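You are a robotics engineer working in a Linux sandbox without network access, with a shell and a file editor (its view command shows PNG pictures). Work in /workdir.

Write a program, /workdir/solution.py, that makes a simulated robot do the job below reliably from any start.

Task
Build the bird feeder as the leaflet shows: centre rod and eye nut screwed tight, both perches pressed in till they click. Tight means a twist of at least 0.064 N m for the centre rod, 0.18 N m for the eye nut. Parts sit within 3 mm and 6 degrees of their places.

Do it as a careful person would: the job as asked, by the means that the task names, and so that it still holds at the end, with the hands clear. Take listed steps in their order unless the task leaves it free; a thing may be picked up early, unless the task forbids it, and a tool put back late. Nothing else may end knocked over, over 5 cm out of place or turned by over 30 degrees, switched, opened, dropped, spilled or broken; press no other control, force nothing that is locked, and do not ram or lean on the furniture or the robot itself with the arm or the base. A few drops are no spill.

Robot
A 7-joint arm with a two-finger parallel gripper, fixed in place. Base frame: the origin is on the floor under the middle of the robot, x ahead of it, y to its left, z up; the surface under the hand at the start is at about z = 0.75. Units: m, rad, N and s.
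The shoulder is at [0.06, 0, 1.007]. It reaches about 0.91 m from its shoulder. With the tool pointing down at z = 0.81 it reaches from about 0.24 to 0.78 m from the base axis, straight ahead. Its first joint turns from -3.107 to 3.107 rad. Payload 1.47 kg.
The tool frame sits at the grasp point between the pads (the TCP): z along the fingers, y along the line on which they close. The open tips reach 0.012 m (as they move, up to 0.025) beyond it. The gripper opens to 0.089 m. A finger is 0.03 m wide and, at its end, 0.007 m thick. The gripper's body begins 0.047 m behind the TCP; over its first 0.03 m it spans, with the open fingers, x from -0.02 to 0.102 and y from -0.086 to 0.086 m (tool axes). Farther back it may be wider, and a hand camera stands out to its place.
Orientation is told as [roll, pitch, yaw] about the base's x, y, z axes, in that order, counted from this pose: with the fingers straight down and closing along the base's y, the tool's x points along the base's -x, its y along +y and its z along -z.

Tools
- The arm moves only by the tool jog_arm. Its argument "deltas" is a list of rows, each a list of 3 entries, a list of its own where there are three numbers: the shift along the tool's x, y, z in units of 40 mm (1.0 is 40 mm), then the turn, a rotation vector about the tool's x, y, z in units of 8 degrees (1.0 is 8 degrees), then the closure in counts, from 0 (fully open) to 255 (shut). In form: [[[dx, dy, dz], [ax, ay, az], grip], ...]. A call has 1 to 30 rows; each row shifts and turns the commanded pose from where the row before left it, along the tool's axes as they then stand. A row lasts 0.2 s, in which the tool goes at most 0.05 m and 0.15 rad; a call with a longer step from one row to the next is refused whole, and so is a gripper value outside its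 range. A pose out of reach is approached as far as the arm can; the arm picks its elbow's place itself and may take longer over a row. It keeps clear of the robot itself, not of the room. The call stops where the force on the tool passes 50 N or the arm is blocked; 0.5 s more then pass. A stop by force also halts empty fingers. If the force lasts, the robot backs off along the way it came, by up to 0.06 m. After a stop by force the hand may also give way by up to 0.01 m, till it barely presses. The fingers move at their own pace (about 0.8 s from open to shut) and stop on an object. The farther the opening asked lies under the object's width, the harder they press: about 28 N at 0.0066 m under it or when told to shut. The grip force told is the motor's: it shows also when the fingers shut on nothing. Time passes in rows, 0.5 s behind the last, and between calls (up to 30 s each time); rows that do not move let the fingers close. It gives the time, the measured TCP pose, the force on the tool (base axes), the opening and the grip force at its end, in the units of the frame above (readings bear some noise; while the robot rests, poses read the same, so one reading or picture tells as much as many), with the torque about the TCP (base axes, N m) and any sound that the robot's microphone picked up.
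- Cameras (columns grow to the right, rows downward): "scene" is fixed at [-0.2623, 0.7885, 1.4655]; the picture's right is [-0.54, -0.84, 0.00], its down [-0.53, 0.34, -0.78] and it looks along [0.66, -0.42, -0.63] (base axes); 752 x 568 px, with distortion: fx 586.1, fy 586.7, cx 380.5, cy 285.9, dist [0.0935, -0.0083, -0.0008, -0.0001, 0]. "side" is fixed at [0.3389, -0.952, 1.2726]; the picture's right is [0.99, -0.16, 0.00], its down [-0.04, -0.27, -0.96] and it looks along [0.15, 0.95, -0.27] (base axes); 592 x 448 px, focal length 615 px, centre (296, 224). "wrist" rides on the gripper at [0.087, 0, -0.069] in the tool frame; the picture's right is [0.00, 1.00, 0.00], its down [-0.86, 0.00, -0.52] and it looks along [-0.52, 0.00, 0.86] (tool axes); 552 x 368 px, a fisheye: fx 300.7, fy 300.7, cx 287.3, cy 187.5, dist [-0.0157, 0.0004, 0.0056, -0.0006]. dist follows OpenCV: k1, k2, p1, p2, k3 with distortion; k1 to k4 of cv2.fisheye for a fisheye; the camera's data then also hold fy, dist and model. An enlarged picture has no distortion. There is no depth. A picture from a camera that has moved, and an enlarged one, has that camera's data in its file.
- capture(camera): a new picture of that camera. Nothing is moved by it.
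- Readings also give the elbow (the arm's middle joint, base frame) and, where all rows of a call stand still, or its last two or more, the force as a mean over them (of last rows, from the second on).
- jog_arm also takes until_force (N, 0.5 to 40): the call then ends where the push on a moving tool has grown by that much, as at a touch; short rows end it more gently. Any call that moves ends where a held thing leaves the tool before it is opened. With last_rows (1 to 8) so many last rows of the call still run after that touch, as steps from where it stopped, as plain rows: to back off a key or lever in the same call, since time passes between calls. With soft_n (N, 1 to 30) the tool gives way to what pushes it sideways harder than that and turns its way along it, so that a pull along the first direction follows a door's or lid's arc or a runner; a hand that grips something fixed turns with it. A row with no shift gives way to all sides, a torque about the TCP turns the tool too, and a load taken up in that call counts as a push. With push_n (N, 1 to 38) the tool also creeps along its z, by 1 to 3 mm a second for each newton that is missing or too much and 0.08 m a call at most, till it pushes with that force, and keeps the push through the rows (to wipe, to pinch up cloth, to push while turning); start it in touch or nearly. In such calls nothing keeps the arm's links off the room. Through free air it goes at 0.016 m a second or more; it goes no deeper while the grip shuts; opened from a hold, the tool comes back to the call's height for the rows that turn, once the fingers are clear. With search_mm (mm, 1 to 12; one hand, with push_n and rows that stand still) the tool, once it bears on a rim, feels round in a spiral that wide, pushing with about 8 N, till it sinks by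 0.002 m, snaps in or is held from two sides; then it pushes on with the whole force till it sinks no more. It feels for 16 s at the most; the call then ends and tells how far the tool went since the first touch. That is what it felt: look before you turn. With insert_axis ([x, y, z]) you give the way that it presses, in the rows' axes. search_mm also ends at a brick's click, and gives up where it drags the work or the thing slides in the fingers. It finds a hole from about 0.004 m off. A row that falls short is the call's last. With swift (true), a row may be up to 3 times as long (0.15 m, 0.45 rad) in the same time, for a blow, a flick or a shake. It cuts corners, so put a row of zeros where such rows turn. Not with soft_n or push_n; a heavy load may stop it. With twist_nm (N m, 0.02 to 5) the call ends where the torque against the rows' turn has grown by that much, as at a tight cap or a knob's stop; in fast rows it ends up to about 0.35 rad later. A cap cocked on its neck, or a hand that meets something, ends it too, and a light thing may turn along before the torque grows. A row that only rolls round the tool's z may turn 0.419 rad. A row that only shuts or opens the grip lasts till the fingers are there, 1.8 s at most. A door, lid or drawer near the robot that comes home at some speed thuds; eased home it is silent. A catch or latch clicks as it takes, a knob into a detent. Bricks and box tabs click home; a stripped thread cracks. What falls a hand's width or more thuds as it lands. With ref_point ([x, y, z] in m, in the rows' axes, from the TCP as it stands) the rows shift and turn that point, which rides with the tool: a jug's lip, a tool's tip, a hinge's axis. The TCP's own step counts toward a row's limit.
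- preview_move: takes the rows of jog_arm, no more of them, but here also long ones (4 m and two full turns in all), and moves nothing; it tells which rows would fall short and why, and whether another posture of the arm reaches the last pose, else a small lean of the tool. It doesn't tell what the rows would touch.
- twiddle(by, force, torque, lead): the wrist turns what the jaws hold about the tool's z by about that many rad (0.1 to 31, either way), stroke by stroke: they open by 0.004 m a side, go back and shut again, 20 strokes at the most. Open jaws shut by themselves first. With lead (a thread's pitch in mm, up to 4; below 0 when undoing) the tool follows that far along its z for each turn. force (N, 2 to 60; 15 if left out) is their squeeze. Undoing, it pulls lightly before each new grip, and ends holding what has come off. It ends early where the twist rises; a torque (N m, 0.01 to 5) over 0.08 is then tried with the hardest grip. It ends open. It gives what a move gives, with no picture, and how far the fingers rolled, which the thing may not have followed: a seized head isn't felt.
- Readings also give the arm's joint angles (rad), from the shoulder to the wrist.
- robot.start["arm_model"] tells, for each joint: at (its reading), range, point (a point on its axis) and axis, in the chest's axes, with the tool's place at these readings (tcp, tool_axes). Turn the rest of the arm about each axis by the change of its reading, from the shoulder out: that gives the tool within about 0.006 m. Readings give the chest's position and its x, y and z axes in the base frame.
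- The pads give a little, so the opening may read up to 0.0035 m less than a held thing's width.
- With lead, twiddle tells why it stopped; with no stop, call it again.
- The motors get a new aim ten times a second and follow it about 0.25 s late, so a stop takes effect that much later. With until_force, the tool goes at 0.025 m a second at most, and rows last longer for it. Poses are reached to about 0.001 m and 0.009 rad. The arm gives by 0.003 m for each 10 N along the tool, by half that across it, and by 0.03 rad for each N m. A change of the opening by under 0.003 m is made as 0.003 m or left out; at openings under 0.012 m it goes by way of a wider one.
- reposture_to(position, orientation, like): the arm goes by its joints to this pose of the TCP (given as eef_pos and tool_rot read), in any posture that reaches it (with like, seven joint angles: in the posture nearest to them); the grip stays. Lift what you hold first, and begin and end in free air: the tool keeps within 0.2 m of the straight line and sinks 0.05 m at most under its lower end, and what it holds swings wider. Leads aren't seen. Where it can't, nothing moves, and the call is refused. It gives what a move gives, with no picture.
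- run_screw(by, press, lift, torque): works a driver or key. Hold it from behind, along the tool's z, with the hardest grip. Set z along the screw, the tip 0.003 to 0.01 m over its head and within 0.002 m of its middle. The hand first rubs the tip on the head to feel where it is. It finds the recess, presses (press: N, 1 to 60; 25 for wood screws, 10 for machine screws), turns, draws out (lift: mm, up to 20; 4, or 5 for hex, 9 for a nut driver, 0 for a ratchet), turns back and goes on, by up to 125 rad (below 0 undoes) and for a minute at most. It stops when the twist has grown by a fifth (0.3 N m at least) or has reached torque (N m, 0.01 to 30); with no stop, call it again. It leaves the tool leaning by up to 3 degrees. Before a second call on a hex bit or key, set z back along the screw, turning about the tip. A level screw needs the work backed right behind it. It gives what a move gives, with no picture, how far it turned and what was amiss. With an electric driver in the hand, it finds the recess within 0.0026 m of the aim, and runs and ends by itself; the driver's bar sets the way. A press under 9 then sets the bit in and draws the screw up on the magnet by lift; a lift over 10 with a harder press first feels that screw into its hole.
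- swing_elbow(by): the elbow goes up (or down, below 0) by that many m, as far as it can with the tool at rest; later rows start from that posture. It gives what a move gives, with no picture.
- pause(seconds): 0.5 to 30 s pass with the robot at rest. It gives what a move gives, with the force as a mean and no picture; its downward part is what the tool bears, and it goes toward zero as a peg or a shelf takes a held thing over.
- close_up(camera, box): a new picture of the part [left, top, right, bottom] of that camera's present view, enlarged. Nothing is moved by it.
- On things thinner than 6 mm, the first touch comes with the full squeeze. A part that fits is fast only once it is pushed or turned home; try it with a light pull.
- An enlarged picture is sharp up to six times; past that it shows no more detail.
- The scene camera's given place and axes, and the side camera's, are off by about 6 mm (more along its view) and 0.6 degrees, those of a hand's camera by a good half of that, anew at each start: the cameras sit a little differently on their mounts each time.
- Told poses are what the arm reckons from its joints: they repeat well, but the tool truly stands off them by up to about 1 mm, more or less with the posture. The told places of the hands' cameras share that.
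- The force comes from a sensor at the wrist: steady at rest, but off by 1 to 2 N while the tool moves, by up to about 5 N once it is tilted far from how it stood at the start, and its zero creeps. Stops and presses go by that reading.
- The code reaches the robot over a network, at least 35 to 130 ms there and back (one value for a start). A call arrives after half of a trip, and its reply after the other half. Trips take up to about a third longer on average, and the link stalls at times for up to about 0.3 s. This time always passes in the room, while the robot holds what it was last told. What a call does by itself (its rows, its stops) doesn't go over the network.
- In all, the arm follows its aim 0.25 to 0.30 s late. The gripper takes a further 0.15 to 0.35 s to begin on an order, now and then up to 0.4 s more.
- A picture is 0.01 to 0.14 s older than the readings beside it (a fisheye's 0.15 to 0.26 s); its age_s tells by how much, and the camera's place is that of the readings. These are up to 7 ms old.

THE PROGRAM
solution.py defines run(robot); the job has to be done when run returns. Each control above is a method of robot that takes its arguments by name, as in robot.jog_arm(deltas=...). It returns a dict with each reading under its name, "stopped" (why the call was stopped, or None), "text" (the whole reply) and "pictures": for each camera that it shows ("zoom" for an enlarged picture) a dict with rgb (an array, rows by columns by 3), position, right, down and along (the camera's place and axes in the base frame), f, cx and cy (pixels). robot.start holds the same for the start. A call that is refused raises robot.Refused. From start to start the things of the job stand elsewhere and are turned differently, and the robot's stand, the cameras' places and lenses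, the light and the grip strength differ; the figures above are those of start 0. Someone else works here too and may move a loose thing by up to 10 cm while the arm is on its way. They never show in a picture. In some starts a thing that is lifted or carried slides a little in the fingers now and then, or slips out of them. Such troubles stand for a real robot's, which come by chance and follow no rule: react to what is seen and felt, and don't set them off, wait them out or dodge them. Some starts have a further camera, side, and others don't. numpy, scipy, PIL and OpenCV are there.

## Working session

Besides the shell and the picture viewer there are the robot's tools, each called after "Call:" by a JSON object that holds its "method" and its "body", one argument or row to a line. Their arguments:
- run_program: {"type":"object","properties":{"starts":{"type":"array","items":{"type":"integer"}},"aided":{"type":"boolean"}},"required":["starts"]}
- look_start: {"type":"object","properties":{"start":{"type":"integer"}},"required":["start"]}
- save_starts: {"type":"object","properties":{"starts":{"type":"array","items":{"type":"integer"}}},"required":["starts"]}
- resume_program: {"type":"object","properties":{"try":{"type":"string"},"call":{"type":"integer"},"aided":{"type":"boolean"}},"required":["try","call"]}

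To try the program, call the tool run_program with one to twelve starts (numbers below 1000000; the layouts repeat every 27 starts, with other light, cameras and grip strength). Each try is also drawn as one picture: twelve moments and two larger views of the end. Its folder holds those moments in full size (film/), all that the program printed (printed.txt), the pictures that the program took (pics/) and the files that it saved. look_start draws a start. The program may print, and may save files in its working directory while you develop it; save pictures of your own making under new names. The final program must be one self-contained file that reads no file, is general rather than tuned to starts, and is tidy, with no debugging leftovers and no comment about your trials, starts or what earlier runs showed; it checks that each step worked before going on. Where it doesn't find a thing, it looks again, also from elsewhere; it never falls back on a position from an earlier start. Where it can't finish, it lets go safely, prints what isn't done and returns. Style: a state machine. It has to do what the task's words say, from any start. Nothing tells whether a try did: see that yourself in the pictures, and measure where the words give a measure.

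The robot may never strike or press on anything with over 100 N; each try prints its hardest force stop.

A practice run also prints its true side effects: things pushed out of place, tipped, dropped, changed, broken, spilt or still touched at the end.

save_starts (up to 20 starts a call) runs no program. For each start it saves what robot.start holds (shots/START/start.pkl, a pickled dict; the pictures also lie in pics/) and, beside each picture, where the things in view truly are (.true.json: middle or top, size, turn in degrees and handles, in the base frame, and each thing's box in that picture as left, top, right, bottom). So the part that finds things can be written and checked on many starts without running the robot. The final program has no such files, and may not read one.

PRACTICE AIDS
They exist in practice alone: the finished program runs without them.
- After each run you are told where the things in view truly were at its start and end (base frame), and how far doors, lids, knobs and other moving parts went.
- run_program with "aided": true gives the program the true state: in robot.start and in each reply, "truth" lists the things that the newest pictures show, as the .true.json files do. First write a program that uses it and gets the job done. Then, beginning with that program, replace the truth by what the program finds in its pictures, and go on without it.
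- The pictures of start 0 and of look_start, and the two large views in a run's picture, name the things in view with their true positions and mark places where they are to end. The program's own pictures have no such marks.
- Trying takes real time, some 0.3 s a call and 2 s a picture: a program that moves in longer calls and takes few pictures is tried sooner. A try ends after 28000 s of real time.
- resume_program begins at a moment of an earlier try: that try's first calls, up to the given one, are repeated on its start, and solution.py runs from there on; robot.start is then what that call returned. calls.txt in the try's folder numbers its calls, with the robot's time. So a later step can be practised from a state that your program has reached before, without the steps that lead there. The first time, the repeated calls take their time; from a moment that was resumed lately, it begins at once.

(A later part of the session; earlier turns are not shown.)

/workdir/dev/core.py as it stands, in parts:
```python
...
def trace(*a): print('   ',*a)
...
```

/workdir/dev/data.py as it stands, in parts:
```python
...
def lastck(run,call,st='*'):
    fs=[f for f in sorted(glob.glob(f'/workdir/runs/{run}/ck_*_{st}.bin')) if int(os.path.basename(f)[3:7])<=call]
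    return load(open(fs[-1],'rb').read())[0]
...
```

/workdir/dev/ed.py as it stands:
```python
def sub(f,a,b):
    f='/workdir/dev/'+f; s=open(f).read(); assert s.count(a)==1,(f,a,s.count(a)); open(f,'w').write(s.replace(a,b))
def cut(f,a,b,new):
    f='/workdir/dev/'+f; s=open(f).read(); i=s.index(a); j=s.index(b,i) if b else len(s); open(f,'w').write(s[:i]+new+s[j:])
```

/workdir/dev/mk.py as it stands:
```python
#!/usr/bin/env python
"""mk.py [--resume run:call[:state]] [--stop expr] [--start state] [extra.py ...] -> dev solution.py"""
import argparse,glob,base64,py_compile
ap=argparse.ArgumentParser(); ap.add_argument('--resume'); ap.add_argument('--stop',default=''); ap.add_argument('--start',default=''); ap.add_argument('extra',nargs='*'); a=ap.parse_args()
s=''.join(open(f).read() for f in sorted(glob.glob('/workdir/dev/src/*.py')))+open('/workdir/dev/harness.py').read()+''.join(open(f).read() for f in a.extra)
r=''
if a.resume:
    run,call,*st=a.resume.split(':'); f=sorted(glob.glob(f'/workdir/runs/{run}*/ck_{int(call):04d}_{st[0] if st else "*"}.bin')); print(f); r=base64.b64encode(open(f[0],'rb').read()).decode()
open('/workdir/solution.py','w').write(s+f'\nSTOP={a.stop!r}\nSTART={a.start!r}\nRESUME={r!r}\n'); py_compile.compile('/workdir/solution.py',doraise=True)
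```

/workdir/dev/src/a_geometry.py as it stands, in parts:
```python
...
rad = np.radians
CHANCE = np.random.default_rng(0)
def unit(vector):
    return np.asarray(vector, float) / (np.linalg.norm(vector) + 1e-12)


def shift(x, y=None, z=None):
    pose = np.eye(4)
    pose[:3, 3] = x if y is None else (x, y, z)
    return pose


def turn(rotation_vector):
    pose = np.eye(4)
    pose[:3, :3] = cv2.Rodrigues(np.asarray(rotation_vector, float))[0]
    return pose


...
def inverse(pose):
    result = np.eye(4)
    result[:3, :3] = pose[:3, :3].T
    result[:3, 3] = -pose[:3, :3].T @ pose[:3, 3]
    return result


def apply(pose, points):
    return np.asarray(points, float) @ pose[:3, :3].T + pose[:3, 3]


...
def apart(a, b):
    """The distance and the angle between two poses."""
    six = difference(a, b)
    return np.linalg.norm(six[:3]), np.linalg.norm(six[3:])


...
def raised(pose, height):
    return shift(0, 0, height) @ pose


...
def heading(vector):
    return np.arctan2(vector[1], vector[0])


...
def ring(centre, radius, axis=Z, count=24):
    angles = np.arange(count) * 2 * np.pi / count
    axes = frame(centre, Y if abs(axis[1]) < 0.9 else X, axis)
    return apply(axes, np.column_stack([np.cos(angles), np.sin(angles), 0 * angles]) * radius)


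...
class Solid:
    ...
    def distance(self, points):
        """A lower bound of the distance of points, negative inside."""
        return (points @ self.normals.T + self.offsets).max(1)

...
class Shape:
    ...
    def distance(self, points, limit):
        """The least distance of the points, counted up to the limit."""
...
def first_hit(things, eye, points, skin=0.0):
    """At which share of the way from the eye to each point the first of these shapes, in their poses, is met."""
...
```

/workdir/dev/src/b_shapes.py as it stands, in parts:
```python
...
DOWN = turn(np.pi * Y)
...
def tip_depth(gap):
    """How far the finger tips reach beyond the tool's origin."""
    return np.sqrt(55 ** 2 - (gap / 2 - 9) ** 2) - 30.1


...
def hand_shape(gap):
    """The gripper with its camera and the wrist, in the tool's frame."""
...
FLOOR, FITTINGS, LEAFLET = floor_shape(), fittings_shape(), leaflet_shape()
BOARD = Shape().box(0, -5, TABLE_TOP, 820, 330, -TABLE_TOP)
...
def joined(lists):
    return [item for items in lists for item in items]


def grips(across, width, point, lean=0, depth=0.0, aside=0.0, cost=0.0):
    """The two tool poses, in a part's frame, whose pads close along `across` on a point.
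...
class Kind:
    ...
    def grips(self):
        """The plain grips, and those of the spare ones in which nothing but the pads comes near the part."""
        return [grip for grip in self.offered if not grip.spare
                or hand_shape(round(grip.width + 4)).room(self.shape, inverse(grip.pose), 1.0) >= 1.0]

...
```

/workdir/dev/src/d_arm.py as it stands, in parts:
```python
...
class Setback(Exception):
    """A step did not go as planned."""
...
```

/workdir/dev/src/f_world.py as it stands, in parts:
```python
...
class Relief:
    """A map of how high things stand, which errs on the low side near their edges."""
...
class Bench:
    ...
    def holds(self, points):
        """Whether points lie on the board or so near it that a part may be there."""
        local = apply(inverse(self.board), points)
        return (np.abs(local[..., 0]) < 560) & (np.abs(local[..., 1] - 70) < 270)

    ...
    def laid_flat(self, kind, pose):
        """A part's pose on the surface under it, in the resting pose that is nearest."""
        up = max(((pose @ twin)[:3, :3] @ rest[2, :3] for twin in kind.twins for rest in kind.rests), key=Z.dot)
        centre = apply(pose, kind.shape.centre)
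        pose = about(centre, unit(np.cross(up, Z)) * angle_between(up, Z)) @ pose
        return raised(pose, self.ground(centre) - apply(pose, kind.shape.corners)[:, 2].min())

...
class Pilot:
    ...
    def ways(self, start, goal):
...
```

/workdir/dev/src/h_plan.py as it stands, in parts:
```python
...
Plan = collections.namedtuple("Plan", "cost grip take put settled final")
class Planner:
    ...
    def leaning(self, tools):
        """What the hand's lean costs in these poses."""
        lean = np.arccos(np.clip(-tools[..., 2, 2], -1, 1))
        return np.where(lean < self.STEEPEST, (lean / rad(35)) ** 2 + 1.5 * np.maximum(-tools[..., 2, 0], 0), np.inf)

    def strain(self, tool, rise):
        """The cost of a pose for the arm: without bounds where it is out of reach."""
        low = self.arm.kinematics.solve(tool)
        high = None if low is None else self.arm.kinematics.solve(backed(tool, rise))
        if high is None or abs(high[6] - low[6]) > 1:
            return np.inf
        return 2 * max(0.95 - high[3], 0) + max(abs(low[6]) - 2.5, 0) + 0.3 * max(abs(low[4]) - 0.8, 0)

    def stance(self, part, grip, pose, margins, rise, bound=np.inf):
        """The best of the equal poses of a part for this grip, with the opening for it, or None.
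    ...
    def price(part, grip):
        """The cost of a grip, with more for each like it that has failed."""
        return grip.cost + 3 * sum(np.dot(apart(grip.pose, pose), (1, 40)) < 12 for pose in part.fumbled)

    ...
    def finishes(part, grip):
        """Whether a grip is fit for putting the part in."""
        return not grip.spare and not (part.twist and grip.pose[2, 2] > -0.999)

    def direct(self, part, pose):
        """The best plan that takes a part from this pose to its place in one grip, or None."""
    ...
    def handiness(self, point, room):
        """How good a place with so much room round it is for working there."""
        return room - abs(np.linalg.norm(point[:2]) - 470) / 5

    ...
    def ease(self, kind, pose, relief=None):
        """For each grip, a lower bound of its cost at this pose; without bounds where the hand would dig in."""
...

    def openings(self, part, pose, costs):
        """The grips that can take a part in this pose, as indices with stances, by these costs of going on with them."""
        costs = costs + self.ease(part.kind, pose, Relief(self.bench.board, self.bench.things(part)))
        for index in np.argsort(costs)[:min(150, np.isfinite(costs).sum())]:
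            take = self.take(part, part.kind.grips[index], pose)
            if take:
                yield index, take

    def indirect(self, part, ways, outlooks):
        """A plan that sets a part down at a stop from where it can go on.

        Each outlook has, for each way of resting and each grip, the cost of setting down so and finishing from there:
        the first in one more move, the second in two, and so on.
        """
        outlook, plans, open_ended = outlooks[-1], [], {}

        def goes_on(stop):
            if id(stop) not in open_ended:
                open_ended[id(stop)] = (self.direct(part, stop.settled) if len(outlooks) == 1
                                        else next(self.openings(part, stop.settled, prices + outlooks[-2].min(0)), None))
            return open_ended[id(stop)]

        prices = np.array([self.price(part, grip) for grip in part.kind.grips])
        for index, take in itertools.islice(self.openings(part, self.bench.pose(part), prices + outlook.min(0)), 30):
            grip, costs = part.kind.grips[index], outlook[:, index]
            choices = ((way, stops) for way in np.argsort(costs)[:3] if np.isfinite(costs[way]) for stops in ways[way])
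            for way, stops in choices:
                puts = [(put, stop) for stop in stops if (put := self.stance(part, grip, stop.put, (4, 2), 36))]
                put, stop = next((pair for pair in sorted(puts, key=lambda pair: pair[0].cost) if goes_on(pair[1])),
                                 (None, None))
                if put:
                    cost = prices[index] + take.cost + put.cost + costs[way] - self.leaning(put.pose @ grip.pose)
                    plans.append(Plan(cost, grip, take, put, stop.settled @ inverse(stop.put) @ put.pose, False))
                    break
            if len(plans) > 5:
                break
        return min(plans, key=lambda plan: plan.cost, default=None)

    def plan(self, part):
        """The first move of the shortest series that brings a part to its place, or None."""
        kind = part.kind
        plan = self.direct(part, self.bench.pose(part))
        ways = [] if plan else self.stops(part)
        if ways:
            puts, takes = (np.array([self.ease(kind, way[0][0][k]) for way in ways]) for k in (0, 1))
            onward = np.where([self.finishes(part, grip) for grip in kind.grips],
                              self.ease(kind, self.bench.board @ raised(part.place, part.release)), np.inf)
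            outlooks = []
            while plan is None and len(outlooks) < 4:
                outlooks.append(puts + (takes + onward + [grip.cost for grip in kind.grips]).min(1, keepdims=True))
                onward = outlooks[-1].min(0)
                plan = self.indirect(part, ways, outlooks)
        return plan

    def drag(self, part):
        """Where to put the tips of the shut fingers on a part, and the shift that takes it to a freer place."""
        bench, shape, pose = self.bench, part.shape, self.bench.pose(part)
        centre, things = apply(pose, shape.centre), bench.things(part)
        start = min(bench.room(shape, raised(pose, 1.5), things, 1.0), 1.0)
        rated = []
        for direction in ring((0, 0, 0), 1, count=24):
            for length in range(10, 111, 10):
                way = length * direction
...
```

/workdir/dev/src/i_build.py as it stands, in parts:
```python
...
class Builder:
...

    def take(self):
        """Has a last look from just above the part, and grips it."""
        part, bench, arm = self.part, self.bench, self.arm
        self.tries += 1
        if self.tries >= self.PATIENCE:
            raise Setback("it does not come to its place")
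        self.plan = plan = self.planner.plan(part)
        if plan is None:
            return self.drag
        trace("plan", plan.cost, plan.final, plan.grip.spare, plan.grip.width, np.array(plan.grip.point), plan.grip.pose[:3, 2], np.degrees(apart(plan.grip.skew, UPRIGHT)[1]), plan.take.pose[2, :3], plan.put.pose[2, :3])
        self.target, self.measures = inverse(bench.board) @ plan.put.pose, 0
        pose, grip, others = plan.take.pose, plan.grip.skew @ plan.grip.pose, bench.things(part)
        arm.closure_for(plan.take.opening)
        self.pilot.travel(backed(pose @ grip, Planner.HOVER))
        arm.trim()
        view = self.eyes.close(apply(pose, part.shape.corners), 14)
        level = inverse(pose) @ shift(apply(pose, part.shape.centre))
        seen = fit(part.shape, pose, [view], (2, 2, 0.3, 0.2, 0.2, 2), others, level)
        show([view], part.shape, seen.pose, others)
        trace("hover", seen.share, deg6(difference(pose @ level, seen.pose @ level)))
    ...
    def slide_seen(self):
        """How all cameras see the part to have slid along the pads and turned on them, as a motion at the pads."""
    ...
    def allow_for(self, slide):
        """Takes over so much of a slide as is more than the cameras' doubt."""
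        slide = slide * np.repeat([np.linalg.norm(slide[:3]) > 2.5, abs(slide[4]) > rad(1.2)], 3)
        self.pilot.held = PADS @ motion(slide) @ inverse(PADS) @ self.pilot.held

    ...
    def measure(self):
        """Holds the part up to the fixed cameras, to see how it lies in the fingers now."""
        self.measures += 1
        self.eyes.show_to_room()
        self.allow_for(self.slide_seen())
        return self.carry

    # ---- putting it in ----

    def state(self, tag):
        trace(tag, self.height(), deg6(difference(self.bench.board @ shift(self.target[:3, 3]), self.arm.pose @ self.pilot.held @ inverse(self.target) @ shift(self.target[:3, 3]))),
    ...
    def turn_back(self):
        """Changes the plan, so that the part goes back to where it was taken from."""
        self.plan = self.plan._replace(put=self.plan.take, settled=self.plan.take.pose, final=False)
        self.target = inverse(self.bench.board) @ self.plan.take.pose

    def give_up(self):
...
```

```bash
cd /workdir/dev; cat data.py; cat t23.py; cat core.py; cat ed.py; cat sb.py; cat sh.py; cat rp.py; ls /workdir/runs
```

```text
from core import *
def views_of(run, b, calls):
    pm=picmap(run); out=[]
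    for c in calls:
        p=pic(pm[c]); told=frame(np.array(p['position'])*1000,p['down'],p['along'])
        fingers=Shape(); fingers.solids=hand_shape(89).solids[:12]
        out.append(View(p,b.eyes.correction,[(fingers,told@inverse(b.eyes.mount))]))
    return out
def lastck(run,call,st='*'):
    fs=[f for f in sorted(glob.glob(f'/workdir/runs/{run}/ck_*_{st}.bin')) if int(os.path.basename(f)[3:7])<=call]
    return load(open(fs[-1],'rb').read())[0]
DROPS=[('024_start15',[74],[87,90],(285,427,768)),('024_start21',[75],[101,186],(336,336,853)),('024_start16',[313],[319,331,336],(323,489,777)),('024_start25',[233],[227,230],(206,605,813))]
from data import *
from PIL import Image
ims=[];lab=[]
CASES=DROPS+[('022_start7',[110],[110],None),('022_start15',[724],[729,732],None)]
for run,wide,close,tr in CASES:
    b=lastck(run,wide[0],'search'); part=b.part; part.fumbled=[]; near=apply(b.bench.pose(part),part.shape.centre)
    vs=views_of(run,b,wide+close); t=time.time()
    fs=Hunt(part,vs,b.bench).finds(near); f=fs[0]; P=f.pose
    print(run,part.name,f'{time.time()-t:.1f}',[(round(float(f.merit)),round(float(f.fullness),2),round(float(f.share),2)) for f in fs[:5]],apply(P,part.shape.centre),tr,round(np.degrees(angle_between(P[:3,2],Z))))
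    if part.kind.mark: P=read_mark(part.kind.mark,P,vs,b.bench.things(part))
    b.bench.note(part,P)
    for k in range(5):
        t=time.time(); pl=b.planner.plan(part)
        if pl is None:
            try:
                tool,way=b.planner.drag(part); print('   drag',way@b.bench.board[:3,:3],apply(inverse(b.bench.board),tool[:3,3]),tool[:3,2],f'{time.time()-t:.1f}s'); b.bench.note(part,b.bench.laid_flat(part.kind,shift(way)@b.bench.pose(part))); continue
            except Setback as e: print(e); break
        print('   ',f'{time.time()-t:.1f}s cost {pl.cost:.1f}',pl.final,pl.grip.spare,pl.grip.width,np.array(pl.grip.point),'lean',[round(np.degrees(angle_between((s.pose@pl.grip.pose)[:3,2],-Z))) for s in (pl.take,pl.put)],'up',pl.put.pose[2,:3],'at',apply(inverse(b.bench.board)@pl.put.pose,part.shape.centre),pl.take.opening)
        if pl.final: break
        b.bench.note(part,pl.settled)
import glob,os
_d=os.path.dirname(os.path.abspath(__file__))
for _f in sorted(glob.glob(_d+'/src/*.py')):
    exec(compile(open(_f).read(),_f,'exec'))
exec(open(_d+'/harness.py').read())
def trace(*a): print('   ',*a)
def show(*a): pass
def ck(run,call,st='*'): return load(open(sorted(glob.glob(f'/workdir/runs/{run}*/ck_{call:04d}_{st}.bin'))[0],'rb').read())[0]
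import pickle,json,time,sys
from mont import mont
np.set_printoptions(suppress=True,linewidth=160,precision=2)
def draw(view,items,others=(),k=1,im=None,col=(0,255,255)):
    im=cv2.resize(view.rgb,None,fx=k,fy=k,interpolation=cv2.INTER_CUBIC) if im is None else im
    for sh,T in items:
        pr=Probes(sh,T,view,others,2)
        for u in pr.pixels: cv2.circle(im,tuple(int(round(((a+0.5)*k-0.5)*8)) for a in u),7,col,-1,cv2.LINE_AA,3)
    return im
def truth(i):
    T={}
    for f in glob.glob(f'/workdir/shots/{i%27}/pics/*.true.json'):
        for x in json.load(open(f))['things']: T[(x['name'],tuple(x['centre']))]=x
    return list(T.values())
def trueboard(i):
    t=truth(i); rod=[x for x in t if 'rod' in x['name']][0]; pe=[x for x in t if 'perch' in x['name']][0]
    B=turn(Z*rad(pe['yaw'])); B[:3,3]=np.array(rod['centre'])*1000-B[:3,:3]@[-175,-105,0]; B[2,3]=762; return B
def startof(i): return pickle.load(open(f'/workdir/shots/{i}/start.pkl','rb'))
def deg6(d): return (np.array(d)*[1,1,1,57.3,57.3,57.3]).round(2)
def pfit(fn,p,obs,psig=2.0,its=4,tsig=(3,3,3,.025,.025,.025)):
    """obs: list of (views, pose)"""
    from scipy.optimize import least_squares
    p=np.array(p,float); Ts=[o[1] for o in obs]; n=len(p)
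    for it in range(its):
        data=[]; sh=fn(p); shs=[fn(p+0.01*e) for e in np.eye(n)]
        for k,(o,T) in enumerate(zip(obs,Ts)):
          for v in o[0]:
            pr=Probes(sh,T,v,(),14); of,w=pr.nearest([6,4,2,2,2,2,2,2][it]); eye=apply(inverse(T),v.eye); lines=sh.outline(eye)
            d=lines[:,1]-lines[:,0]; t=np.clip(((pr.points[:,None]-lines[:,0])*d).sum(2)/((d*d).sum(1)+1e-12),0,1)
            idx=np.linalg.norm(lines[:,0]+t[...,None]*d-pr.points[:,None],axis=2).argmin(1); t=t[np.arange(len(idx)),idx][:,None]
            pts=lambda L_:L_[idx,0]*(1-t)+L_[idx,1]*t
            Jp=np.array([((v.project(apply(T,pts(s.outline(eye))))-pr.pixels)*pr.across).sum(1)/0.01 for s in shs]).T
            data.append((k,of,w,pr.slopes,Jp))
        def res(x):
            return np.concatenate([np.sqrt(w)*(o-J@x[n+6*k:n+6+6*k]-Jp@x[:n]) for (k,o,w,J,Jp) in data]+[x[:n]/psig,x[n:]/np.tile(tsig,len(obs))])
        x=least_squares(res,np.zeros(n+6*len(obs)),loss='cauchy',f_scale=[2,1.5,.7,.7,.7,.7,.7,.7][it]).x
        p=p+x[:n]; Ts=[T@motion(x[n+6*k:n+6+6*k]) for k,T in enumerate(Ts)]
    print(fn.__name__,p.round(2),np.median(abs(res(x))).round(2))
    return p,Ts
def picmap(run):
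    """dev call number -> picture file (pictures that the program asked for)"""
    d=glob.glob(f'/workdir/runs/{run}*')[0]
    calls=[int(l.split()[0]) for l in open(d+'/replies.txt') if l.split()[1] in ('close_up','capture')]
    fs=sorted((f for f in glob.glob(d+'/pics/*.png') if not os.path.basename(f).startswith('000')),key=lambda f:int(os.path.basename(f).split('_')[0]))
    assert len(fs)==len(calls),(len(fs),len(calls))
    return dict(zip(calls,fs))
def pic(f):
    p=json.load(open(f[:-4]+'.json')); p['rgb']=cv2.imread(f)[...,::-1].copy(); return p
Plan.__new__.__defaults__=(None,)
def sub(f,a,b):
    f='/workdir/dev/'+f; s=open(f).read(); assert s.count(a)==1,(f,a,s.count(a)); open(f,'w').write(s.replace(a,b))
def cut(f,a,b,new):
    f='/workdir/dev/'+f; s=open(f).read(); i=s.index(a); j=s.index(b,i) if b else len(s); open(f,'w').write(s[:i]+new+s[j:])
import re,sys,glob
for d in sorted(sum([glob.glob(f'/workdir/runs/{r}*') for r in sys.argv[1:]],[])):
    head=''; out=[]; last=None
    for l in open(d+'/trace.txt'):
        m=re.match(r'\s+\[(\d+)\] t=(\d+) (\w+) (.*)',l)
        if m: head=f'{m.group(1)} {m.group(3)} {m.group(4)}'
        elif re.search('SETBACK|GIVE UP|thud|crack|Error|NOTE',l):
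            if (l,head.split()[1:])!=last: out.append(head+': '+l.strip()[:90])
            last=(l,head.split()[1:])
    print(d.split('/')[-1],l.strip(),*out,sep='\n   ')
"""sh.py run first last [size] [cols] -> /tmp/a.png montage of show_ pictures"""
import sys,glob
from PIL import Image
from mont import mont
fs=[f for r in sys.argv[1].split(',') for f in sorted(glob.glob(f'/workdir/runs/{r}*/show_*.jpg')) if int(sys.argv[2])<=int(f.split('show_')[1][:4])<=int(sys.argv[3])]
size=int(sys.argv[4]) if len(sys.argv)>4 else 400
mont([Image.open(f) for f in fs],int(sys.argv[5]) if len(sys.argv)>5 else 4,'/tmp/a.png',[f.split('show_')[1][:4] for f in fs],size); print(len(fs))
"""rp.py run first last : compact replies"""
import sys,glob,re
d=glob.glob(f'/workdir/runs/{sys.argv[1]}*')[0]; a,b=int(sys.argv[2]),int(sys.argv[3])
for l in open(d+'/replies.txt'):
    n=int(l.split()[0])
    if a<=n<=b and ('close_up' not in l[:20] and 'capture' not in l[:20]):
        g=lambda k:(re.search(k+r': (\[.*?\]|[^|]*)',l) or [0,''])[1].strip()
        st=re.search(r'(stopped[^|]*|heard[^|]*)',l)
        print(n,l.split(' clock')[0].split(' ',1)[1][:50].replace('jog_arm ',''),'t',g('clock'),g('eef_pos'),'F',g('mean force') or g('wrist_force'),'M',g('moment'),'gap',g('finger_gap'),st[1][:60] if st else '')
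022_start15
022_start19
022_start24
022_start4
022_start7
022_start9
024_start15
024_start16
024_start17
024_start18
024_start20
024_start21
024_start22
024_start23
024_start25
024_start26
024_start7
024_start9
```

```bash
cd /workdir/dev; cp -r src old/src_024b; cat > /tmp/e1.py <<'EOF'
from ed import *
sub('src/f_world.py',"(np.abs(local[..., 1] - 70) < 270)","(np.abs(local[..., 1] - 86) < 254)")
cut('src/h_plan.py','    def indirect(self, part, ways, outlooks):','    def drag(self, part):','''    def plan(self, part):
        """The first move of the shortest series that brings a part to its place, or None."""
        pose = self.bench.pose(part)
        return self.direct(part, pose) or Detour(self, part).plan(pose)

    def lay_down(self, part, grip):
        """The easiest stop for a part that is held in this grip, as a stance and the pose it settles in."""
        best, settled = None, None
        for stop in joined(joined(self.stops(part))):
            put = self.stance(part, grip, stop.put, (4, 2), 36, best.cost if best else np.inf)
            if put:
                best, settled = put, stop.settled @ inverse(stop.put) @ put.pose
        if best is None:
            raise Setback("there is no place to set it down")
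        return best, settled

''')
cut('src/h_plan.py','    def drag(self, part):',None,'''    def drags(self, part):
        """The shifts that take a part to a freer place on the board, the best first."""
        bench, shape, pose = self.bench, part.shape, self.bench.pose(part)
        centre, things = apply(pose, shape.centre), bench.things(part)
        start, rated = bench.room(shape, raised(pose, 1.5), things, 1.0), []
        for direction in ring((0, 0, 0), 1, count=24):
            for way in np.outer(range(12, 121, 12), direction):
                if bench.room(shape, shift(way + 1.5 * Z) @ pose, things, 1.0) < start - 1:
                    break
                flat, ground = bench.laid_flat(part.kind, shift(way) @ pose), bench.ground(centre + way)
                others = bench.things(part, BOARD, *[FLOOR] * int(ground > bench.level))
                margin = -BOARD.solids[0].distance(apply(inverse(bench.board) @ flat, shape.corners) * (1, 1, 0) - 6 * Z)
                room = bench.room(shape, flat, others, 20.0, table=False) + 3 * min(margin.min() - 6, 0)
                if np.linalg.norm(way) > 20 and ground >= bench.level:
                    rating = self.handiness(centre + way, 4 * room) - np.linalg.norm(way) / 5
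                    rated.append((rating + 3 * CHANCE.normal(), way))
        return [way for _, way in sorted(rated, key=lambda item: -item[0])]

    def drag(self, part):
        """Where to put the tips of the shut fingers on a part, and the shift that takes it to a freer place."""
        bench, shape, pose = self.bench, part.shape, self.bench.pose(part)
        centre, things = apply(pose, shape.centre), bench.things(part)
        tips = np.mgrid[-15:16:3, -6:7:3, tip_depth(0):tip_depth(0) + 1].reshape(3, -1).T
        for way in self.drags(part)[:40]:
            for ahead, yaw, lean in itertools.product((0.3, 0, -0.3), rad([0, 180, 90, -90]), rad([0, 20, -20])):
                tool = shift(centre + ahead * shape.radius * unit(way)) @ turn(Z * (heading(way) + yaw)) @ DOWN
                tool = tool @ turn(Y * lean) @ shift(-tip_depth(0) * Z)
                shares = first_hit([(shape, pose)], centre + 1e5 * Z, apply(tool, tips) - 200 * Z)
                if (shares < 1).mean() > 0.3:
                    tool = raised(tool, (1 - shares.min()) * (1e5 + 200) - 200)
                    if all(self.strain(step, 12) < 3 and bench.room(hand_shape(0), step, things, 2) >= 2
                           for step in (raised(tool, 25), tool, shift(way / 2) @ tool, shift(way) @ tool)):
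                        return tool, way
        raise Setback("the fingers can't get at it")


class Detour:
    """Finds how to bring a part to its place by way of stops, at each of which it gets a new grip.

    The outlooks have, for each way of resting and each grip, a lower bound of the cost of setting the part down so
    and finishing from there: the first in one more move, the second in two, and so on.
    """

    MOST_STOPS = 4
    EFFORT = 12000

    def __init__(self, planner, part):
        self.planner, self.part, self.ways = planner, part, planner.stops(part)
        self.prices = np.array([planner.price(part, grip) for grip in part.kind.grips])
        self.settings, self.outlets, self.outlooks, self.effort = {}, {}, [], 0
        puts, takes = (np.array([planner.ease(part.kind, way[0][0][k]) for way in self.ways]) for k in (0, 1))
        onward = np.where([planner.finishes(part, grip) for grip in part.kind.grips],
                          planner.ease(part.kind, planner.bench.board @ raised(part.place, part.release)), np.inf)
        while self.ways and len(self.outlooks) < self.MOST_STOPS:
            self.outlooks.append(puts + (takes + onward + self.prices).min(1, keepdims=True))
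            onward = self.outlooks[-1].min(0)

    def plan(self, pose):
        """The best first move of a series with as few stops as can be, or None."""
        for later in range(len(self.outlooks)):
            self.effort = 0
            plans = list(itertools.islice(self.moves(pose, later), 6))
            if plans:
                return min(plans, key=lambda plan: plan.cost)
        return None

    def moves(self, pose, later):
        """The moves from a pose to a stop after which so many later stops are enough."""
        part, planner = self.part, self.planner
        costs = self.prices + self.outlooks[later].min(0)
        costs += planner.ease(part.kind, pose, Relief(planner.bench.board, planner.bench.things(part)))
        for index in np.argsort(costs)[:min(150, np.isfinite(costs).sum())]:
            grip = part.kind.grips[index]
            self.effort += 1
            take = self.effort < self.EFFORT and planner.take(part, grip, pose)
            if take and (index, later) not in self.settings:
                self.settings[index, later] = self.setting(index, later)
            if take and self.settings[index, later]:
                cost, put, settled = self.settings[index, later]
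                yield Plan(self.prices[index] + take.cost + cost, grip, take, put, settled, False)

    def setting(self, index, later):
        """How to set the part down in a grip so that it can go on: the cost, the stance and the pose it settles in."""
        grip, costs = self.part.kind.grips[index], self.outlooks[later][:, index]
        for way in np.argsort(costs)[:min(3, np.isfinite(costs).sum())]:
            for stops in self.ways[way]:
                self.effort += len(stops)
                puts = [(put, stop) for stop in stops
                        if (put := self.planner.stance(self.part, grip, stop.put, (4, 2), 36))]
                for put, stop in sorted(puts, key=lambda pair: pair[0].cost):
                    if self.goes_on(stop, later):
                        cost = put.cost + costs[way] - self.planner.leaning(put.pose @ grip.pose)
                        return cost, put, stop.settled @ inverse(stop.put) @ put.pose
        self.outlooks[later][:, index] = np.inf
        return None

    def goes_on(self, stop, later):
        """Whether the part can be brought from a stop to its place with so many later stops."""
        if (id(stop), later) not in self.outlets:
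            self.outlets[id(stop), later] = (next(self.moves(stop.settled, later - 1), None) if later
                                             else self.planner.direct(self.part, stop.settled))
        return self.outlets[id(stop), later] is not None


''')
cut('src/h_plan.py','    def openings(self, part, pose, costs):','    def plan(self, part):','')
sub('src/h_plan.py',"""        costs += planner.ease(part.kind, pose, Relief(planner.bench.board, planner.bench.things(part)))
""","""        costs += planner.ease(part.kind, pose, self.relief)
""")
sub('src/h_plan.py',"""        self.settings, self.outlets,""","""        self.relief = Relief(planner.bench.board, planner.bench.things(part))
        self.settings, self.outlets,""")
sub('src/h_plan.py',"""                margin = -BOARD.solids[0].distance(apply(inverse(bench.board) @ flat, shape.corners) * (1, 1, 0) - 6 * Z)
                room = bench.room(shape, flat, others, 20.0, table=False) + 3 * min(margin.min() - 6, 0)
""","""                overhang = (np.abs(apply(inverse(bench.board) @ flat, shape.corners)[:, :2]) - (380, 135)).max()
                room = bench.room(shape, flat, others, 20.0, table=False) - max(overhang, 0) / 2
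""")
EOF
python /tmp/e1.py && timeout 550 python t23.py
```

```text
Traceback (most recent call last):
  File "/tmp/e1.py", line 1, in <module>
    from ed import *
ModuleNotFoundError: No module named 'ed'
```

```bash
cd /workdir/dev; PYTHONPATH=. python /tmp/e1.py && timeout 550 python t23.py
```

```text
024_start15 centre rod 3.9 [(232, 0.44, 0.57), (230, 0.44, 0.57), (230, 0.47, 0.59), (173, 0.37, 0.56), (172, 0.41, 0.5)] [284.26 427.35 768.53] (285, 427, 768) 90
    3.2s cost 9.8 False True 12 [ 0.  0. 60.] lean [30, 60] up [0. 0. 1.] at [-300.1  -125.01   73.  ] 22
    0.0s cost 0.0 True False 12 [ 0  0 80] lean [0, 0] up [-0. -0.  1.] at [ 0.  -0.  85.5] 28
024_start21 centre rod 3.7 [(155, 0.2, 0.84), (141, 0.2, 0.84), (90, 0.2, 0.73), (78, 0.21, 0.67), (74, 0.21, 0.65)] [336.9  335.05 854.27] (336, 336, 853) 0
    0.0s cost 0.0 True False 12 [ 0  0 80] lean [0, 0] up [-0.  0.  1.] at [-0.  -0.  85.5] 28
024_start16 second pane 4.6 [(1187, 0.85, 0.87), (643, 0.6, 0.67), (462, 0.33, 0.8), (62, 0.15, 0.24)] [324.36 488.19 777.83] (323, 489, 777) 120
   drag [ -9.5  -34.72  -0.04] [-132.25   -1.28   44.45] [-0. -0. -1.] 2.0s
   drag [-58.04 -15.22  -0.05] [-162.68  -25.     30.7 ] [ 0.3  -0.17 -0.94] 0.7s
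   drag [24.   -0.13  0.01] [-176.52  -33.55   27.02] [ 0. -0. -1.] 58.0s
   drag [-24.     0.13  -0.01] [-189.33  -33.49   27.02] [-0.  0. -1.] 44.0s
   drag [23.15 -6.33  0.01] [-177.17  -38.32   27.02] [ 0. -0. -1.] 56.8s
024_start25 first gable wall 4.0 [(1136, 0.68, 0.82), (920, 0.75, 0.61), (615, 0.73, 0.42), (441, 0.67, 0.33), (237, 0.37, 0.29)] [206.3  603.8  813.38] (206, 605, 813) 55
    mark 0.9025048984916665 0.11822375
    3.4s cost 24.9 False True 60 [-3  0  5] lean [6, 30] up [-1.  0.  0.] at [-260.   -124.99    6.  ] 76
    1.6s cost 20.3 False True 60 [0 0 3] lean [60, 42] up [ 0.   -0.5  -0.86] at [-260.03 -124.93   50.72] 76
    2.0s cost 10.7 False True 12 [ 0  0 55] lean [30, 30] up [ 0. -1.  0.] at [-260.03 -124.94   45.  ] 28
    0.2s cost 6.4 True False 12 [ 0 15 66] lean [50, 40] up [ 0. -0.  1.] at [56. -0. 60.] 28
022_start7 centre rod 2.7 [(176, 0.45, 0.64), (175, 0.45, 0.64), (159, 0.45, 0.64), (139, 0.39, 0.65), (137, 0.4, 0.56)] [422.95 302.44 786.  ] None 90
    1.7s cost 9.3 False True 12 [ 0.  0. 60.] lean [60, 30] up [0. 0. 1.] at [-360.02 -125.06   73.  ] 28
    0.0s cost 0.0 True False 12 [ 0  0 80] lean [0, 0] up [-0. -0.  1.] at [-0.   0.  85.5] 28
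022_start15 second pane 3.4 [(557, 0.61, 0.76), (363, 0.49, 0.61), (216, 0.37, 0.45), (195, 0.33, 0.45)] [317.74 203.43 770.6 ] None 78
   drag [31.2  17.95 -0.01] [  36.59 -132.81   39.22] [ 0. -0. -1.] 14.2s
the fingers can't get at it
```

```bash
cd /workdir/dev; cat > t25.py <<'EOF'
from data import *
for run,c in (('024_start16',313),('022_start15',724)):
    b=lastck(run,c,'search'); part=b.part; part.fumbled=[]; pl=b.planner; kind=part.kind
    print(run,b.bench.board[:3,3],np.degrees(heading(b.bench.board[:3,0])))
    ways=pl.stops(part); print([ [len(s) for s in w] for w in ways])
    Zs=[i for i,g in enumerate(kind.grips) if g.width==60]; print(len(kind.grips),len(Zs))
    flat=ways[0][0][0].put; ef=pl.ease(kind,flat)
    ok=[i for i in Zs if np.isfinite(ef[i])]; print('flat ok',len(ok))
    for w in ways[1:]:
        st=w[0][0]; e=pl.ease(kind,st.put); good=[i for i in ok if np.isfinite(e[i]) and pl.stance(part,kind.grips[i],st.put,(4,2),36)]
        print(' nook',apply(inverse(b.bench.board),st.put[:3,3]),'ease',sum(np.isfinite(e[ok])),'concrete',len(good),'direct after',pl.direct(part,st.settled) is not None, sum(pl.take(part,g,st.settled) is not None for g in kind.plain_grips))
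        for i in good[:3]:
            g=kind.grips[i]; print('     ',np.array(g.point),g.pose[:3,2],g.cost,[sum(pl.take(part,g,s.put) is not None for s in sp) for sp in ways[0]])
EOF
timeout 550 python t25.py
```

```text
024_start16 [403.28 386.87 762.01] -44.69535346675293
[[6, 6, 6], [1], [1], [1], [1], [1], [1]]
2710 2370
flat ok 66
 nook [-30.    64.59  59.21] ease 16 concrete 0 direct after True 63
 nook [ 30.   -64.59  59.21] ease 16 concrete 4 direct after True 63
      [ 0.   1.1 30. ] [-0.5  -0.87  0.  ] 5.733333333333333 [6, 6, 4]
      [ 0.   1.1 30. ] [ 0.5  -0.87  0.  ] 5.733333333333333 [6, 6, 4]
      [18.   1.1 30. ] [-0.5  -0.87  0.  ] 6.533333333333333 [6, 6, 4]
 nook [-55.    64.59  59.21] ease 16 concrete 0 direct after True 51
 nook [  5.   -64.59  59.21] ease 16 concrete 5 direct after True 62
      [ 0.   1.1 30. ] [-0.5  -0.87  0.  ] 5.733333333333333 [6, 6, 4]
      [ 0.   1.1 30. ] [ 0.5  -0.87  0.  ] 5.733333333333333 [6, 6, 4]
      [18.   1.1 30. ] [-0.5  -0.87  0.  ] 6.533333333333333 [6, 6, 4]
 nook [-5.   64.59 59.21] ease 16 concrete 0 direct after True 62
 nook [ 55.   -64.59  59.21] ease 16 concrete 4 direct after True 62
      [ 0.   1.1 30. ] [-0.5  -0.87  0.  ] 5.733333333333333 [6, 6, 4]
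      [ 0.   1.1 30. ] [ 0.5  -0.87  0.  ] 5.733333333333333 [6, 6, 4]
      [18.   1.1 30. ] [-0.5  -0.87  0.  ] 6.533333333333333 [6, 6, 4]
022_start15 [403.37 318.52 762.18] -44.91329405446502
[[6, 3], [1], [1], [1], [1], [1], [1]]
2710 2370
flat ok 54
 nook [-30.    64.59  59.21] ease 16 concrete 1 direct after True 63
      [18.   1.1 30. ] [ 0.87 -0.5   0.  ] 6.533333333333333 [6, 3]
 nook [ 30.   -64.59  59.21] ease 16 concrete 0 direct after True 55
 nook [-55.    64.59  59.21] ease 16 concrete 1 direct after True 62
      [18.   1.1 30. ] [ 0.87 -0.5   0.  ] 6.533333333333333 [6, 3]
 nook [  5.   -64.59  59.21] ease 16 concrete 0 direct after True 54
 nook [-5.   64.59 59.21] ease 16 concrete 1 direct after True 58
      [18.   1.1 30. ] [ 0.87 -0.5   0.  ] 6.533333333333333 [6, 3]
 nook [ 55.   -64.59  59.21] ease 16 concrete 0 direct after True 57
```

```bash
cd /workdir/dev; cat > /tmp/e1.py <<'EOF'
from ed import *
sub('src/h_plan.py',"for way in np.argsort(costs)[:min(3, np.isfinite(costs).sum())]:","for way in np.argsort(costs)[:np.isfinite(costs).sum()]:")
sub('src/h_plan.py',"range(12, 121, 12)","range(12, 181, 12)")
sub('src/h_plan.py',"room = bench.room(shape, flat, others, 20.0, table=False) - max(overhang, 0) / 2","room = bench.room(shape, flat, others, 30.0, table=False) - max(overhang, 0) / 2")
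sub('src/h_plan.py',"- np.linalg.norm(way) / 5","- np.linalg.norm(way) / 8")
EOF
PYTHONPATH=. python /tmp/e1.py; sed -i 's/^CASES=.*/CASES=(DROPS+[("022_start7",[110],[110],None),("022_start15",[724],[729,732],None)]); CASES=[c for k,c in enumerate(CASES) if len(sys.argv)<2 or str(k) in sys.argv[1]]/' t23.py; timeout 550 python t23.py 25
```

```text
024_start16 second pane 4.8 [(1187, 0.85, 0.87), (658, 0.61, 0.68), (586, 0.56, 0.66), (534, 0.56, 0.6), (462, 0.33, 0.8)] [324.36 488.19 777.83] (323, 489, 777) 120
   drag [ -0.51 -96.    -0.09] [-127.49   -1.94   45.07] [-0. -0. -1.] 2.0s
    4.3s cost 24.0 False True 60 [36.   1.1 30. ] lean [0, 0] up [0. 1. 0.] at [-260.  -125.     1.5] 76
    4.5s cost 16.8 False True 60 [ 0.   1.1 30. ] lean [30, 66] up [ 0.99 -0.1  -0.  ] at [ -0.   -64.59  59.21] 76
    2.5s cost 5.4 True False 3 [14  0 45] lean [55, 36] up [0. 0. 1.] at [  0. -34.  62.] 19
022_start15 second pane 3.5 [(556, 0.61, 0.76), (391, 0.51, 0.64), (218, 0.37, 0.45), (195, 0.33, 0.45)] [317.74 203.43 770.6 ] None 78
    12.9s cost 27.7 False True 60 [ 0.   1.1 30. ] lean [26, 30] up [-0.  1. -0.] at [-320.  -125.     1.5] 76
    5.7s cost 18.6 False True 60 [18.   1.1 30. ] lean [60, 36] up [-0.99 -0.11  0.  ] at [-0.   64.59 59.21] 76
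    2.3s cost 5.0 True False 3 [14  0 45] lean [55, 36] up [ 0. -0.  1.] at [  0. -34.  62.] 19
```

```bash
cd /workdir/dev; cat > /tmp/e1.py <<'EOF'
from ed import *
cut('src/h_plan.py','    def lay_down(self, part, grip):','    def drags(self, part):','''    def mended(self, part, plan, held):
        """The plan for a part that has slid in the fingers: as before if that still works, else to the easiest stop."""
        grip = plan.grip._replace(pose=inverse(held))
        put = self.stance(part, grip, plan.put.pose, (2,), 36)
        if put:
            return plan._replace(put=put, settled=plan.settled @ inverse(plan.put.pose) @ put.pose)
        bound = np.inf
        for stop in joined(joined(self.stops(part))):
            put = self.stance(part, grip, stop.put, (4, 2), 36, bound)
            if put:
                bound = put.cost
                plan = plan._replace(put=put, settled=stop.settled @ inverse(stop.put) @ put.pose, final=False)
        return plan

''')
sub('src/i_build.py','''        self.allow_for(self.slide_seen())
        return self.carry
''','''        self.allow_for(self.slide_seen())
        if np.dot(apart(self.pilot.held, inverse(self.plan.grip.pose)), (1, 60)) > 8:
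            self.adopt(self.planner.mended(self.part, self.plan, self.pilot.held))
            trace("NOTE mended", self.plan.final, self.target[:3, 3])
        return self.carry
''')
sub('src/i_build.py','''        self.plan = plan = self.planner.plan(part)
''','''        plan = self.planner.plan(part)
''')
sub('src/i_build.py','''        self.target, self.measures = inverse(bench.board) @ plan.put.pose, 0
''','''        self.adopt(plan)
        self.measures = 0
''')
sub('src/i_build.py','''    def take(self):
''','''    def adopt(self, plan):
        self.plan, self.target = plan, inverse(self.bench.board) @ plan.put.pose

    def take(self):
''')
sub('src/i_build.py','''        self.plan = self.plan._replace(put=self.plan.take, settled=self.plan.take.pose, final=False)
        self.target = inverse(self.bench.board) @ self.plan.take.pose
''','''        self.adopt(self.plan._replace(put=self.plan.take, settled=self.plan.take.pose, final=False))
''')
EOF
PYTHONPATH=. python /tmp/e1.py; ./mk.py
```

```text
(no output)
```

Call:
{"method": "run_program", "body": {
  "starts": [15,22,23,9],
  "aided": true
}}

```text
start 15: the program ran to its end; ended at 1298 s after 829 calls; force stops 0; side effects: none; picture: runs/025_start15/film.png
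truly, at the start (base frame, m): seed wedge middle [0.081, 0.585, 0.779], turned 131.0 degrees; gable wall middle [0.159, 0.548, 0.82], turned -45.0 degrees; clear pane middle [0.253, 0.585, 0.796], turned -45.0 degrees; trough board middle [0.52, 0.011, 0.78], turned -45.0 degrees; seed cup middle [0.605, 0.303, 0.778], turned 124.0 degrees; gable wall middle [0.216, 0.491, 0.82], turned 135.0 degrees; clear pane middle [0.281, 0.614, 0.796], turned -45.0 degrees; trough board middle [0.548, 0.039, 0.78], turned -45.0 degrees; seed cup middle [0.437, 0.13, 0.778], turned -42.0 degrees; feeder roof middle [0.689, 0.213, 0.784], turned 138.0 degrees; centre rod middle [0.205, 0.368, 0.835], turned -45.0 degrees; perch middle [0.59, 0.067, 0.775], turned -45.0 degrees; perch middle [0.616, 0.093, 0.775], turned -45.0 degrees; eye nut middle [0.436, 0.525, 0.76], turned -127.0 degrees; feeder floor middle [0.403, 0.318, 0.778], turned -45.0 degrees; feeder project board middle [0.4, 0.315, 0.764], turned -45.0 degrees
truly, at the end (base frame, m): seed wedge middle [0.403, 0.319, 0.786], turned -45.0 degrees; gable wall middle [0.364, 0.359, 0.822], turned -45.0 degrees; clear pane middle [0.428, 0.343, 0.824], turned 135.0 degrees; trough board middle [0.362, 0.277, 0.782], turned -45.0 degrees; seed cup middle [0.469, 0.253, 0.784], turned -87.0 degrees; gable wall middle [0.443, 0.28, 0.822], turned 135.0 degrees; clear pane middle [0.38, 0.295, 0.824], turned -45.0 degrees; trough board middle [0.445, 0.361, 0.782], turned -45.0 degrees; seed cup middle [0.337, 0.385, 0.784], turned -11.0 degrees; feeder roof middle [0.404, 0.319, 0.873], turned 135.0 degrees; centre rod middle [0.403, 0.319, 0.842], turned -45.0 degrees; perch middle [0.344, 0.26, 0.793], turned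 -45.0 degrees; perch middle [0.463, 0.379, 0.793], turned -45.0 degrees; eye nut middle [0.436, 0.526, 0.76], turned -128.0 degrees; feeder leaflet middle [0.642, 0.585, 0.883], turned -44.0 degrees; feeder floor middle [0.403, 0.319, 0.778], turned -45.0 degrees
Stopped at the eye nut: the fingers can't get at it.
Not done: eye nut.

start 22: the program ran to its end; ended at 3807 s after 2259 calls; force stops 0; side effects: none; picture: runs/025_start22/film.png
truly, at the start (base frame, m): seed wedge middle [0.032, 0.452, 0.78], turned 132.0 degrees; gable wall middle [0.159, 0.548, 0.82], turned -45.0 degrees; clear pane middle [0.253, 0.585, 0.796], turned -45.0 degrees; trough board middle [0.52, 0.011, 0.78], turned -45.0 degrees; seed cup middle [0.576, 0.366, 0.778], turned -121.0 degrees; gable wall middle [0.216, 0.491, 0.82], turned 135.0 degrees; clear pane middle [0.281, 0.614, 0.796], turned -45.0 degrees; trough board middle [0.548, 0.039, 0.78], turned -45.0 degrees; seed cup middle [0.503, -0.07, 0.766], turned -44.0 degrees; feeder roof middle [0.721, 0.214, 0.79], turned 43.0 degrees; centre rod middle [0.205, 0.368, 0.835], turned -45.0 degrees; perch middle [0.59, 0.067, 0.775], turned -45.0 degrees; perch middle [0.616, 0.093, 0.775], turned -45.0 degrees; eye nut middle [0.126, 0.335, 0.761], turned -169.0 degrees; feeder floor middle [0.403, 0.318, 0.778], turned -45.0 degrees; feeder project board middle [0.4, 0.315, 0.764], turned -45.0 degrees
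truly, at the end (base frame, m): seed wedge middle [0.403, 0.318, 0.786], turned 134.0 degrees; gable wall middle [0.363, 0.359, 0.822], turned -45.0 degrees; clear pane middle [0.426, 0.343, 0.823], turned -46.0 degrees; trough board middle [0.361, 0.277, 0.782], turned -45.0 degrees; seed cup middle [0.469, 0.251, 0.784], turned -68.0 degrees; gable wall middle [0.442, 0.278, 0.822], turned 134.0 degrees; clear pane middle [0.378, 0.295, 0.824], turned -46.0 degrees; trough board middle [0.445, 0.36, 0.782], turned -45.0 degrees; seed cup middle [0.503, -0.07, 0.766], turned -44.0 degrees; feeder roof middle [0.721, 0.214, 0.79], turned 43.0 degrees; centre rod middle [0.403, 0.318, 0.842], turned -61.0 degrees; perch middle [0.59, 0.067, 0.775], turned -45.0 degrees; perch middle [0.616, 0.093, 0.775], turned -45.0 degrees; eye nut middle [0.124, 0.335, 0.76], turned -168.0 degrees; feeder floor middle [0.403, 0.318, 0.778], turned -45.0 degrees; feeder project board middle [0.4, 0.315, 0.764], turned -45.0 degrees
Stopped at the second seed cup: it is not to be seen.
Not done: second seed cup, first perch, second perch, roof, eye nut.

start 23: the program ran to its end; ended at 4868 s after 2720 calls; force stops 0; side effects: none; picture: runs/025_start23/film.png
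truly, at the start (base frame, m): seed wedge middle [0.221, 0.303, 0.78], turned -59.0 degrees; gable wall middle [0.124, 0.583, 0.82], turned -45.0 degrees; clear pane middle [0.218, 0.621, 0.796], turned -45.0 degrees; trough board middle [0.484, 0.046, 0.78], turned -45.0 degrees; seed cup middle [0.267, 0.192, 0.771], turned 69.0 degrees; gable wall middle [0.18, 0.527, 0.82], turned 135.0 degrees; clear pane middle [0.246, 0.649, 0.796], turned -45.0 degrees; trough board middle [0.513, 0.074, 0.78], turned -45.0 degrees; seed cup middle [0.578, -0.005, 0.778], turned -95.0 degrees; feeder roof middle [0.668, 0.213, 0.79], turned 36.0 degrees; centre rod middle [0.17, 0.403, 0.835], turned -45.0 degrees; perch middle [0.555, 0.103, 0.775], turned -45.0 degrees; perch middle [0.581, 0.128, 0.775], turned -45.0 degrees; eye nut middle [0.431, 0.482, 0.769], turned 150.0 degrees; feeder floor middle [0.368, 0.354, 0.778], turned -45.0 degrees; feeder project board middle [0.364, 0.35, 0.764], turned -45.0 degrees
truly, at the end (base frame, m): seed wedge middle [0.369, 0.353, 0.786], turned 135.0 degrees; gable wall middle [0.329, 0.393, 0.822], turned -45.0 degrees; clear pane middle [0.394, 0.377, 0.824], turned -45.0 degrees; trough board middle [0.328, 0.312, 0.782], turned -45.0 degrees; seed cup middle [0.266, 0.191, 0.771], turned 67.0 degrees; gable wall middle [0.409, 0.314, 0.822], turned 135.0 degrees; clear pane middle [0.345, 0.33, 0.824], turned -45.0 degrees; trough board middle [0.411, 0.395, 0.782], turned -45.0 degrees; feeder roof middle [0.668, 0.213, 0.79], turned 36.0 degrees; centre rod middle [0.369, 0.354, 0.842], turned -42.0 degrees; perch middle [0.555, 0.103, 0.775], turned -45.0 degrees; perch middle [0.581, 0.128, 0.775], turned -45.0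 degrees; eye nut middle [0.431, 0.482, 0.769], turned 150.0 degrees
Stopped at the second seed cup: it is not to be seen.
Not done: second seed cup, first perch, second perch, roof, eye nut.

start 9: the program ran to its end; ended at 4514 s after 2508 calls; force stops 0; side effects: none; picture: runs/025_start9/film.png
truly, at the start (base frame, m): seed wedge middle [0.182, 0.395, 0.78], turned -60.0 degrees; gable wall middle [0.088, 0.689, 0.82], turned -45.0 degrees; clear pane middle [0.182, 0.727, 0.796], turned -45.0 degrees; trough board middle [0.449, 0.152, 0.78], turned -45.0 degrees; seed cup middle [0.221, 0.283, 0.766], turned -40.0 degrees; gable wall middle [0.145, 0.633, 0.82], turned 135.0 degrees; clear pane middle [0.211, 0.755, 0.796], turned -45.0 degrees; trough board middle [0.477, 0.18, 0.78], turned -45.0 degrees; seed cup middle [0.513, 0.403, 0.778], turned 56.0 degrees; feeder roof middle [0.672, 0.344, 0.784], turned -55.0 degrees; centre rod middle [0.134, 0.509, 0.835], turned -45.0 degrees; perch middle [0.52, 0.209, 0.775], turned -45.0 degrees; perch middle [0.545, 0.234, 0.775], turned -45.0 degrees; eye nut middle [0.081, 0.503, 0.769], turned -62.0 degrees; feeder floor middle [0.332, 0.46, 0.778], turned -45.0 degrees; feeder project board middle [0.329, 0.456, 0.764], turned -45.0 degrees
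truly, at the end (base frame, m): seed wedge middle [0.332, 0.459, 0.786], turned 134.0 degrees; gable wall middle [0.293, 0.5, 0.822], turned -46.0 degrees; clear pane middle [0.357, 0.483, 0.824], turned -46.0 degrees; trough board middle [0.29, 0.419, 0.782], turned -46.0 degrees; seed cup middle [0.221, 0.283, 0.766], turned -40.0 degrees; gable wall middle [0.372, 0.419, 0.822], turned 134.0 degrees; clear pane middle [0.308, 0.436, 0.824], turned 134.0 degrees; trough board middle [0.375, 0.501, 0.782], turned -45.0 degrees; seed cup middle [0.398, 0.392, 0.784], turned -166.0 degrees; feeder roof middle [0.672, 0.344, 0.784], turned -55.0 degrees; centre rod middle [0.332, 0.46, 0.842], turned -24.0 degrees; perch middle [0.52, 0.208, 0.775], turned -45.0 degrees; perch middle [0.545, 0.234, 0.775], turned -45.0 degrees; eye nut middle [0.081, 0.502, 0.769], turned -62.0 degrees; feeder floor middle [0.332, 0.46, 0.778], turned -46.0 degrees; feeder project board middle [0.329, 0.456, 0.764], turned -45.0 degrees
Stopped at the second seed cup: it is not to be seen.
Not done: second seed cup, first perch, second perch, roof, eye nut.
```

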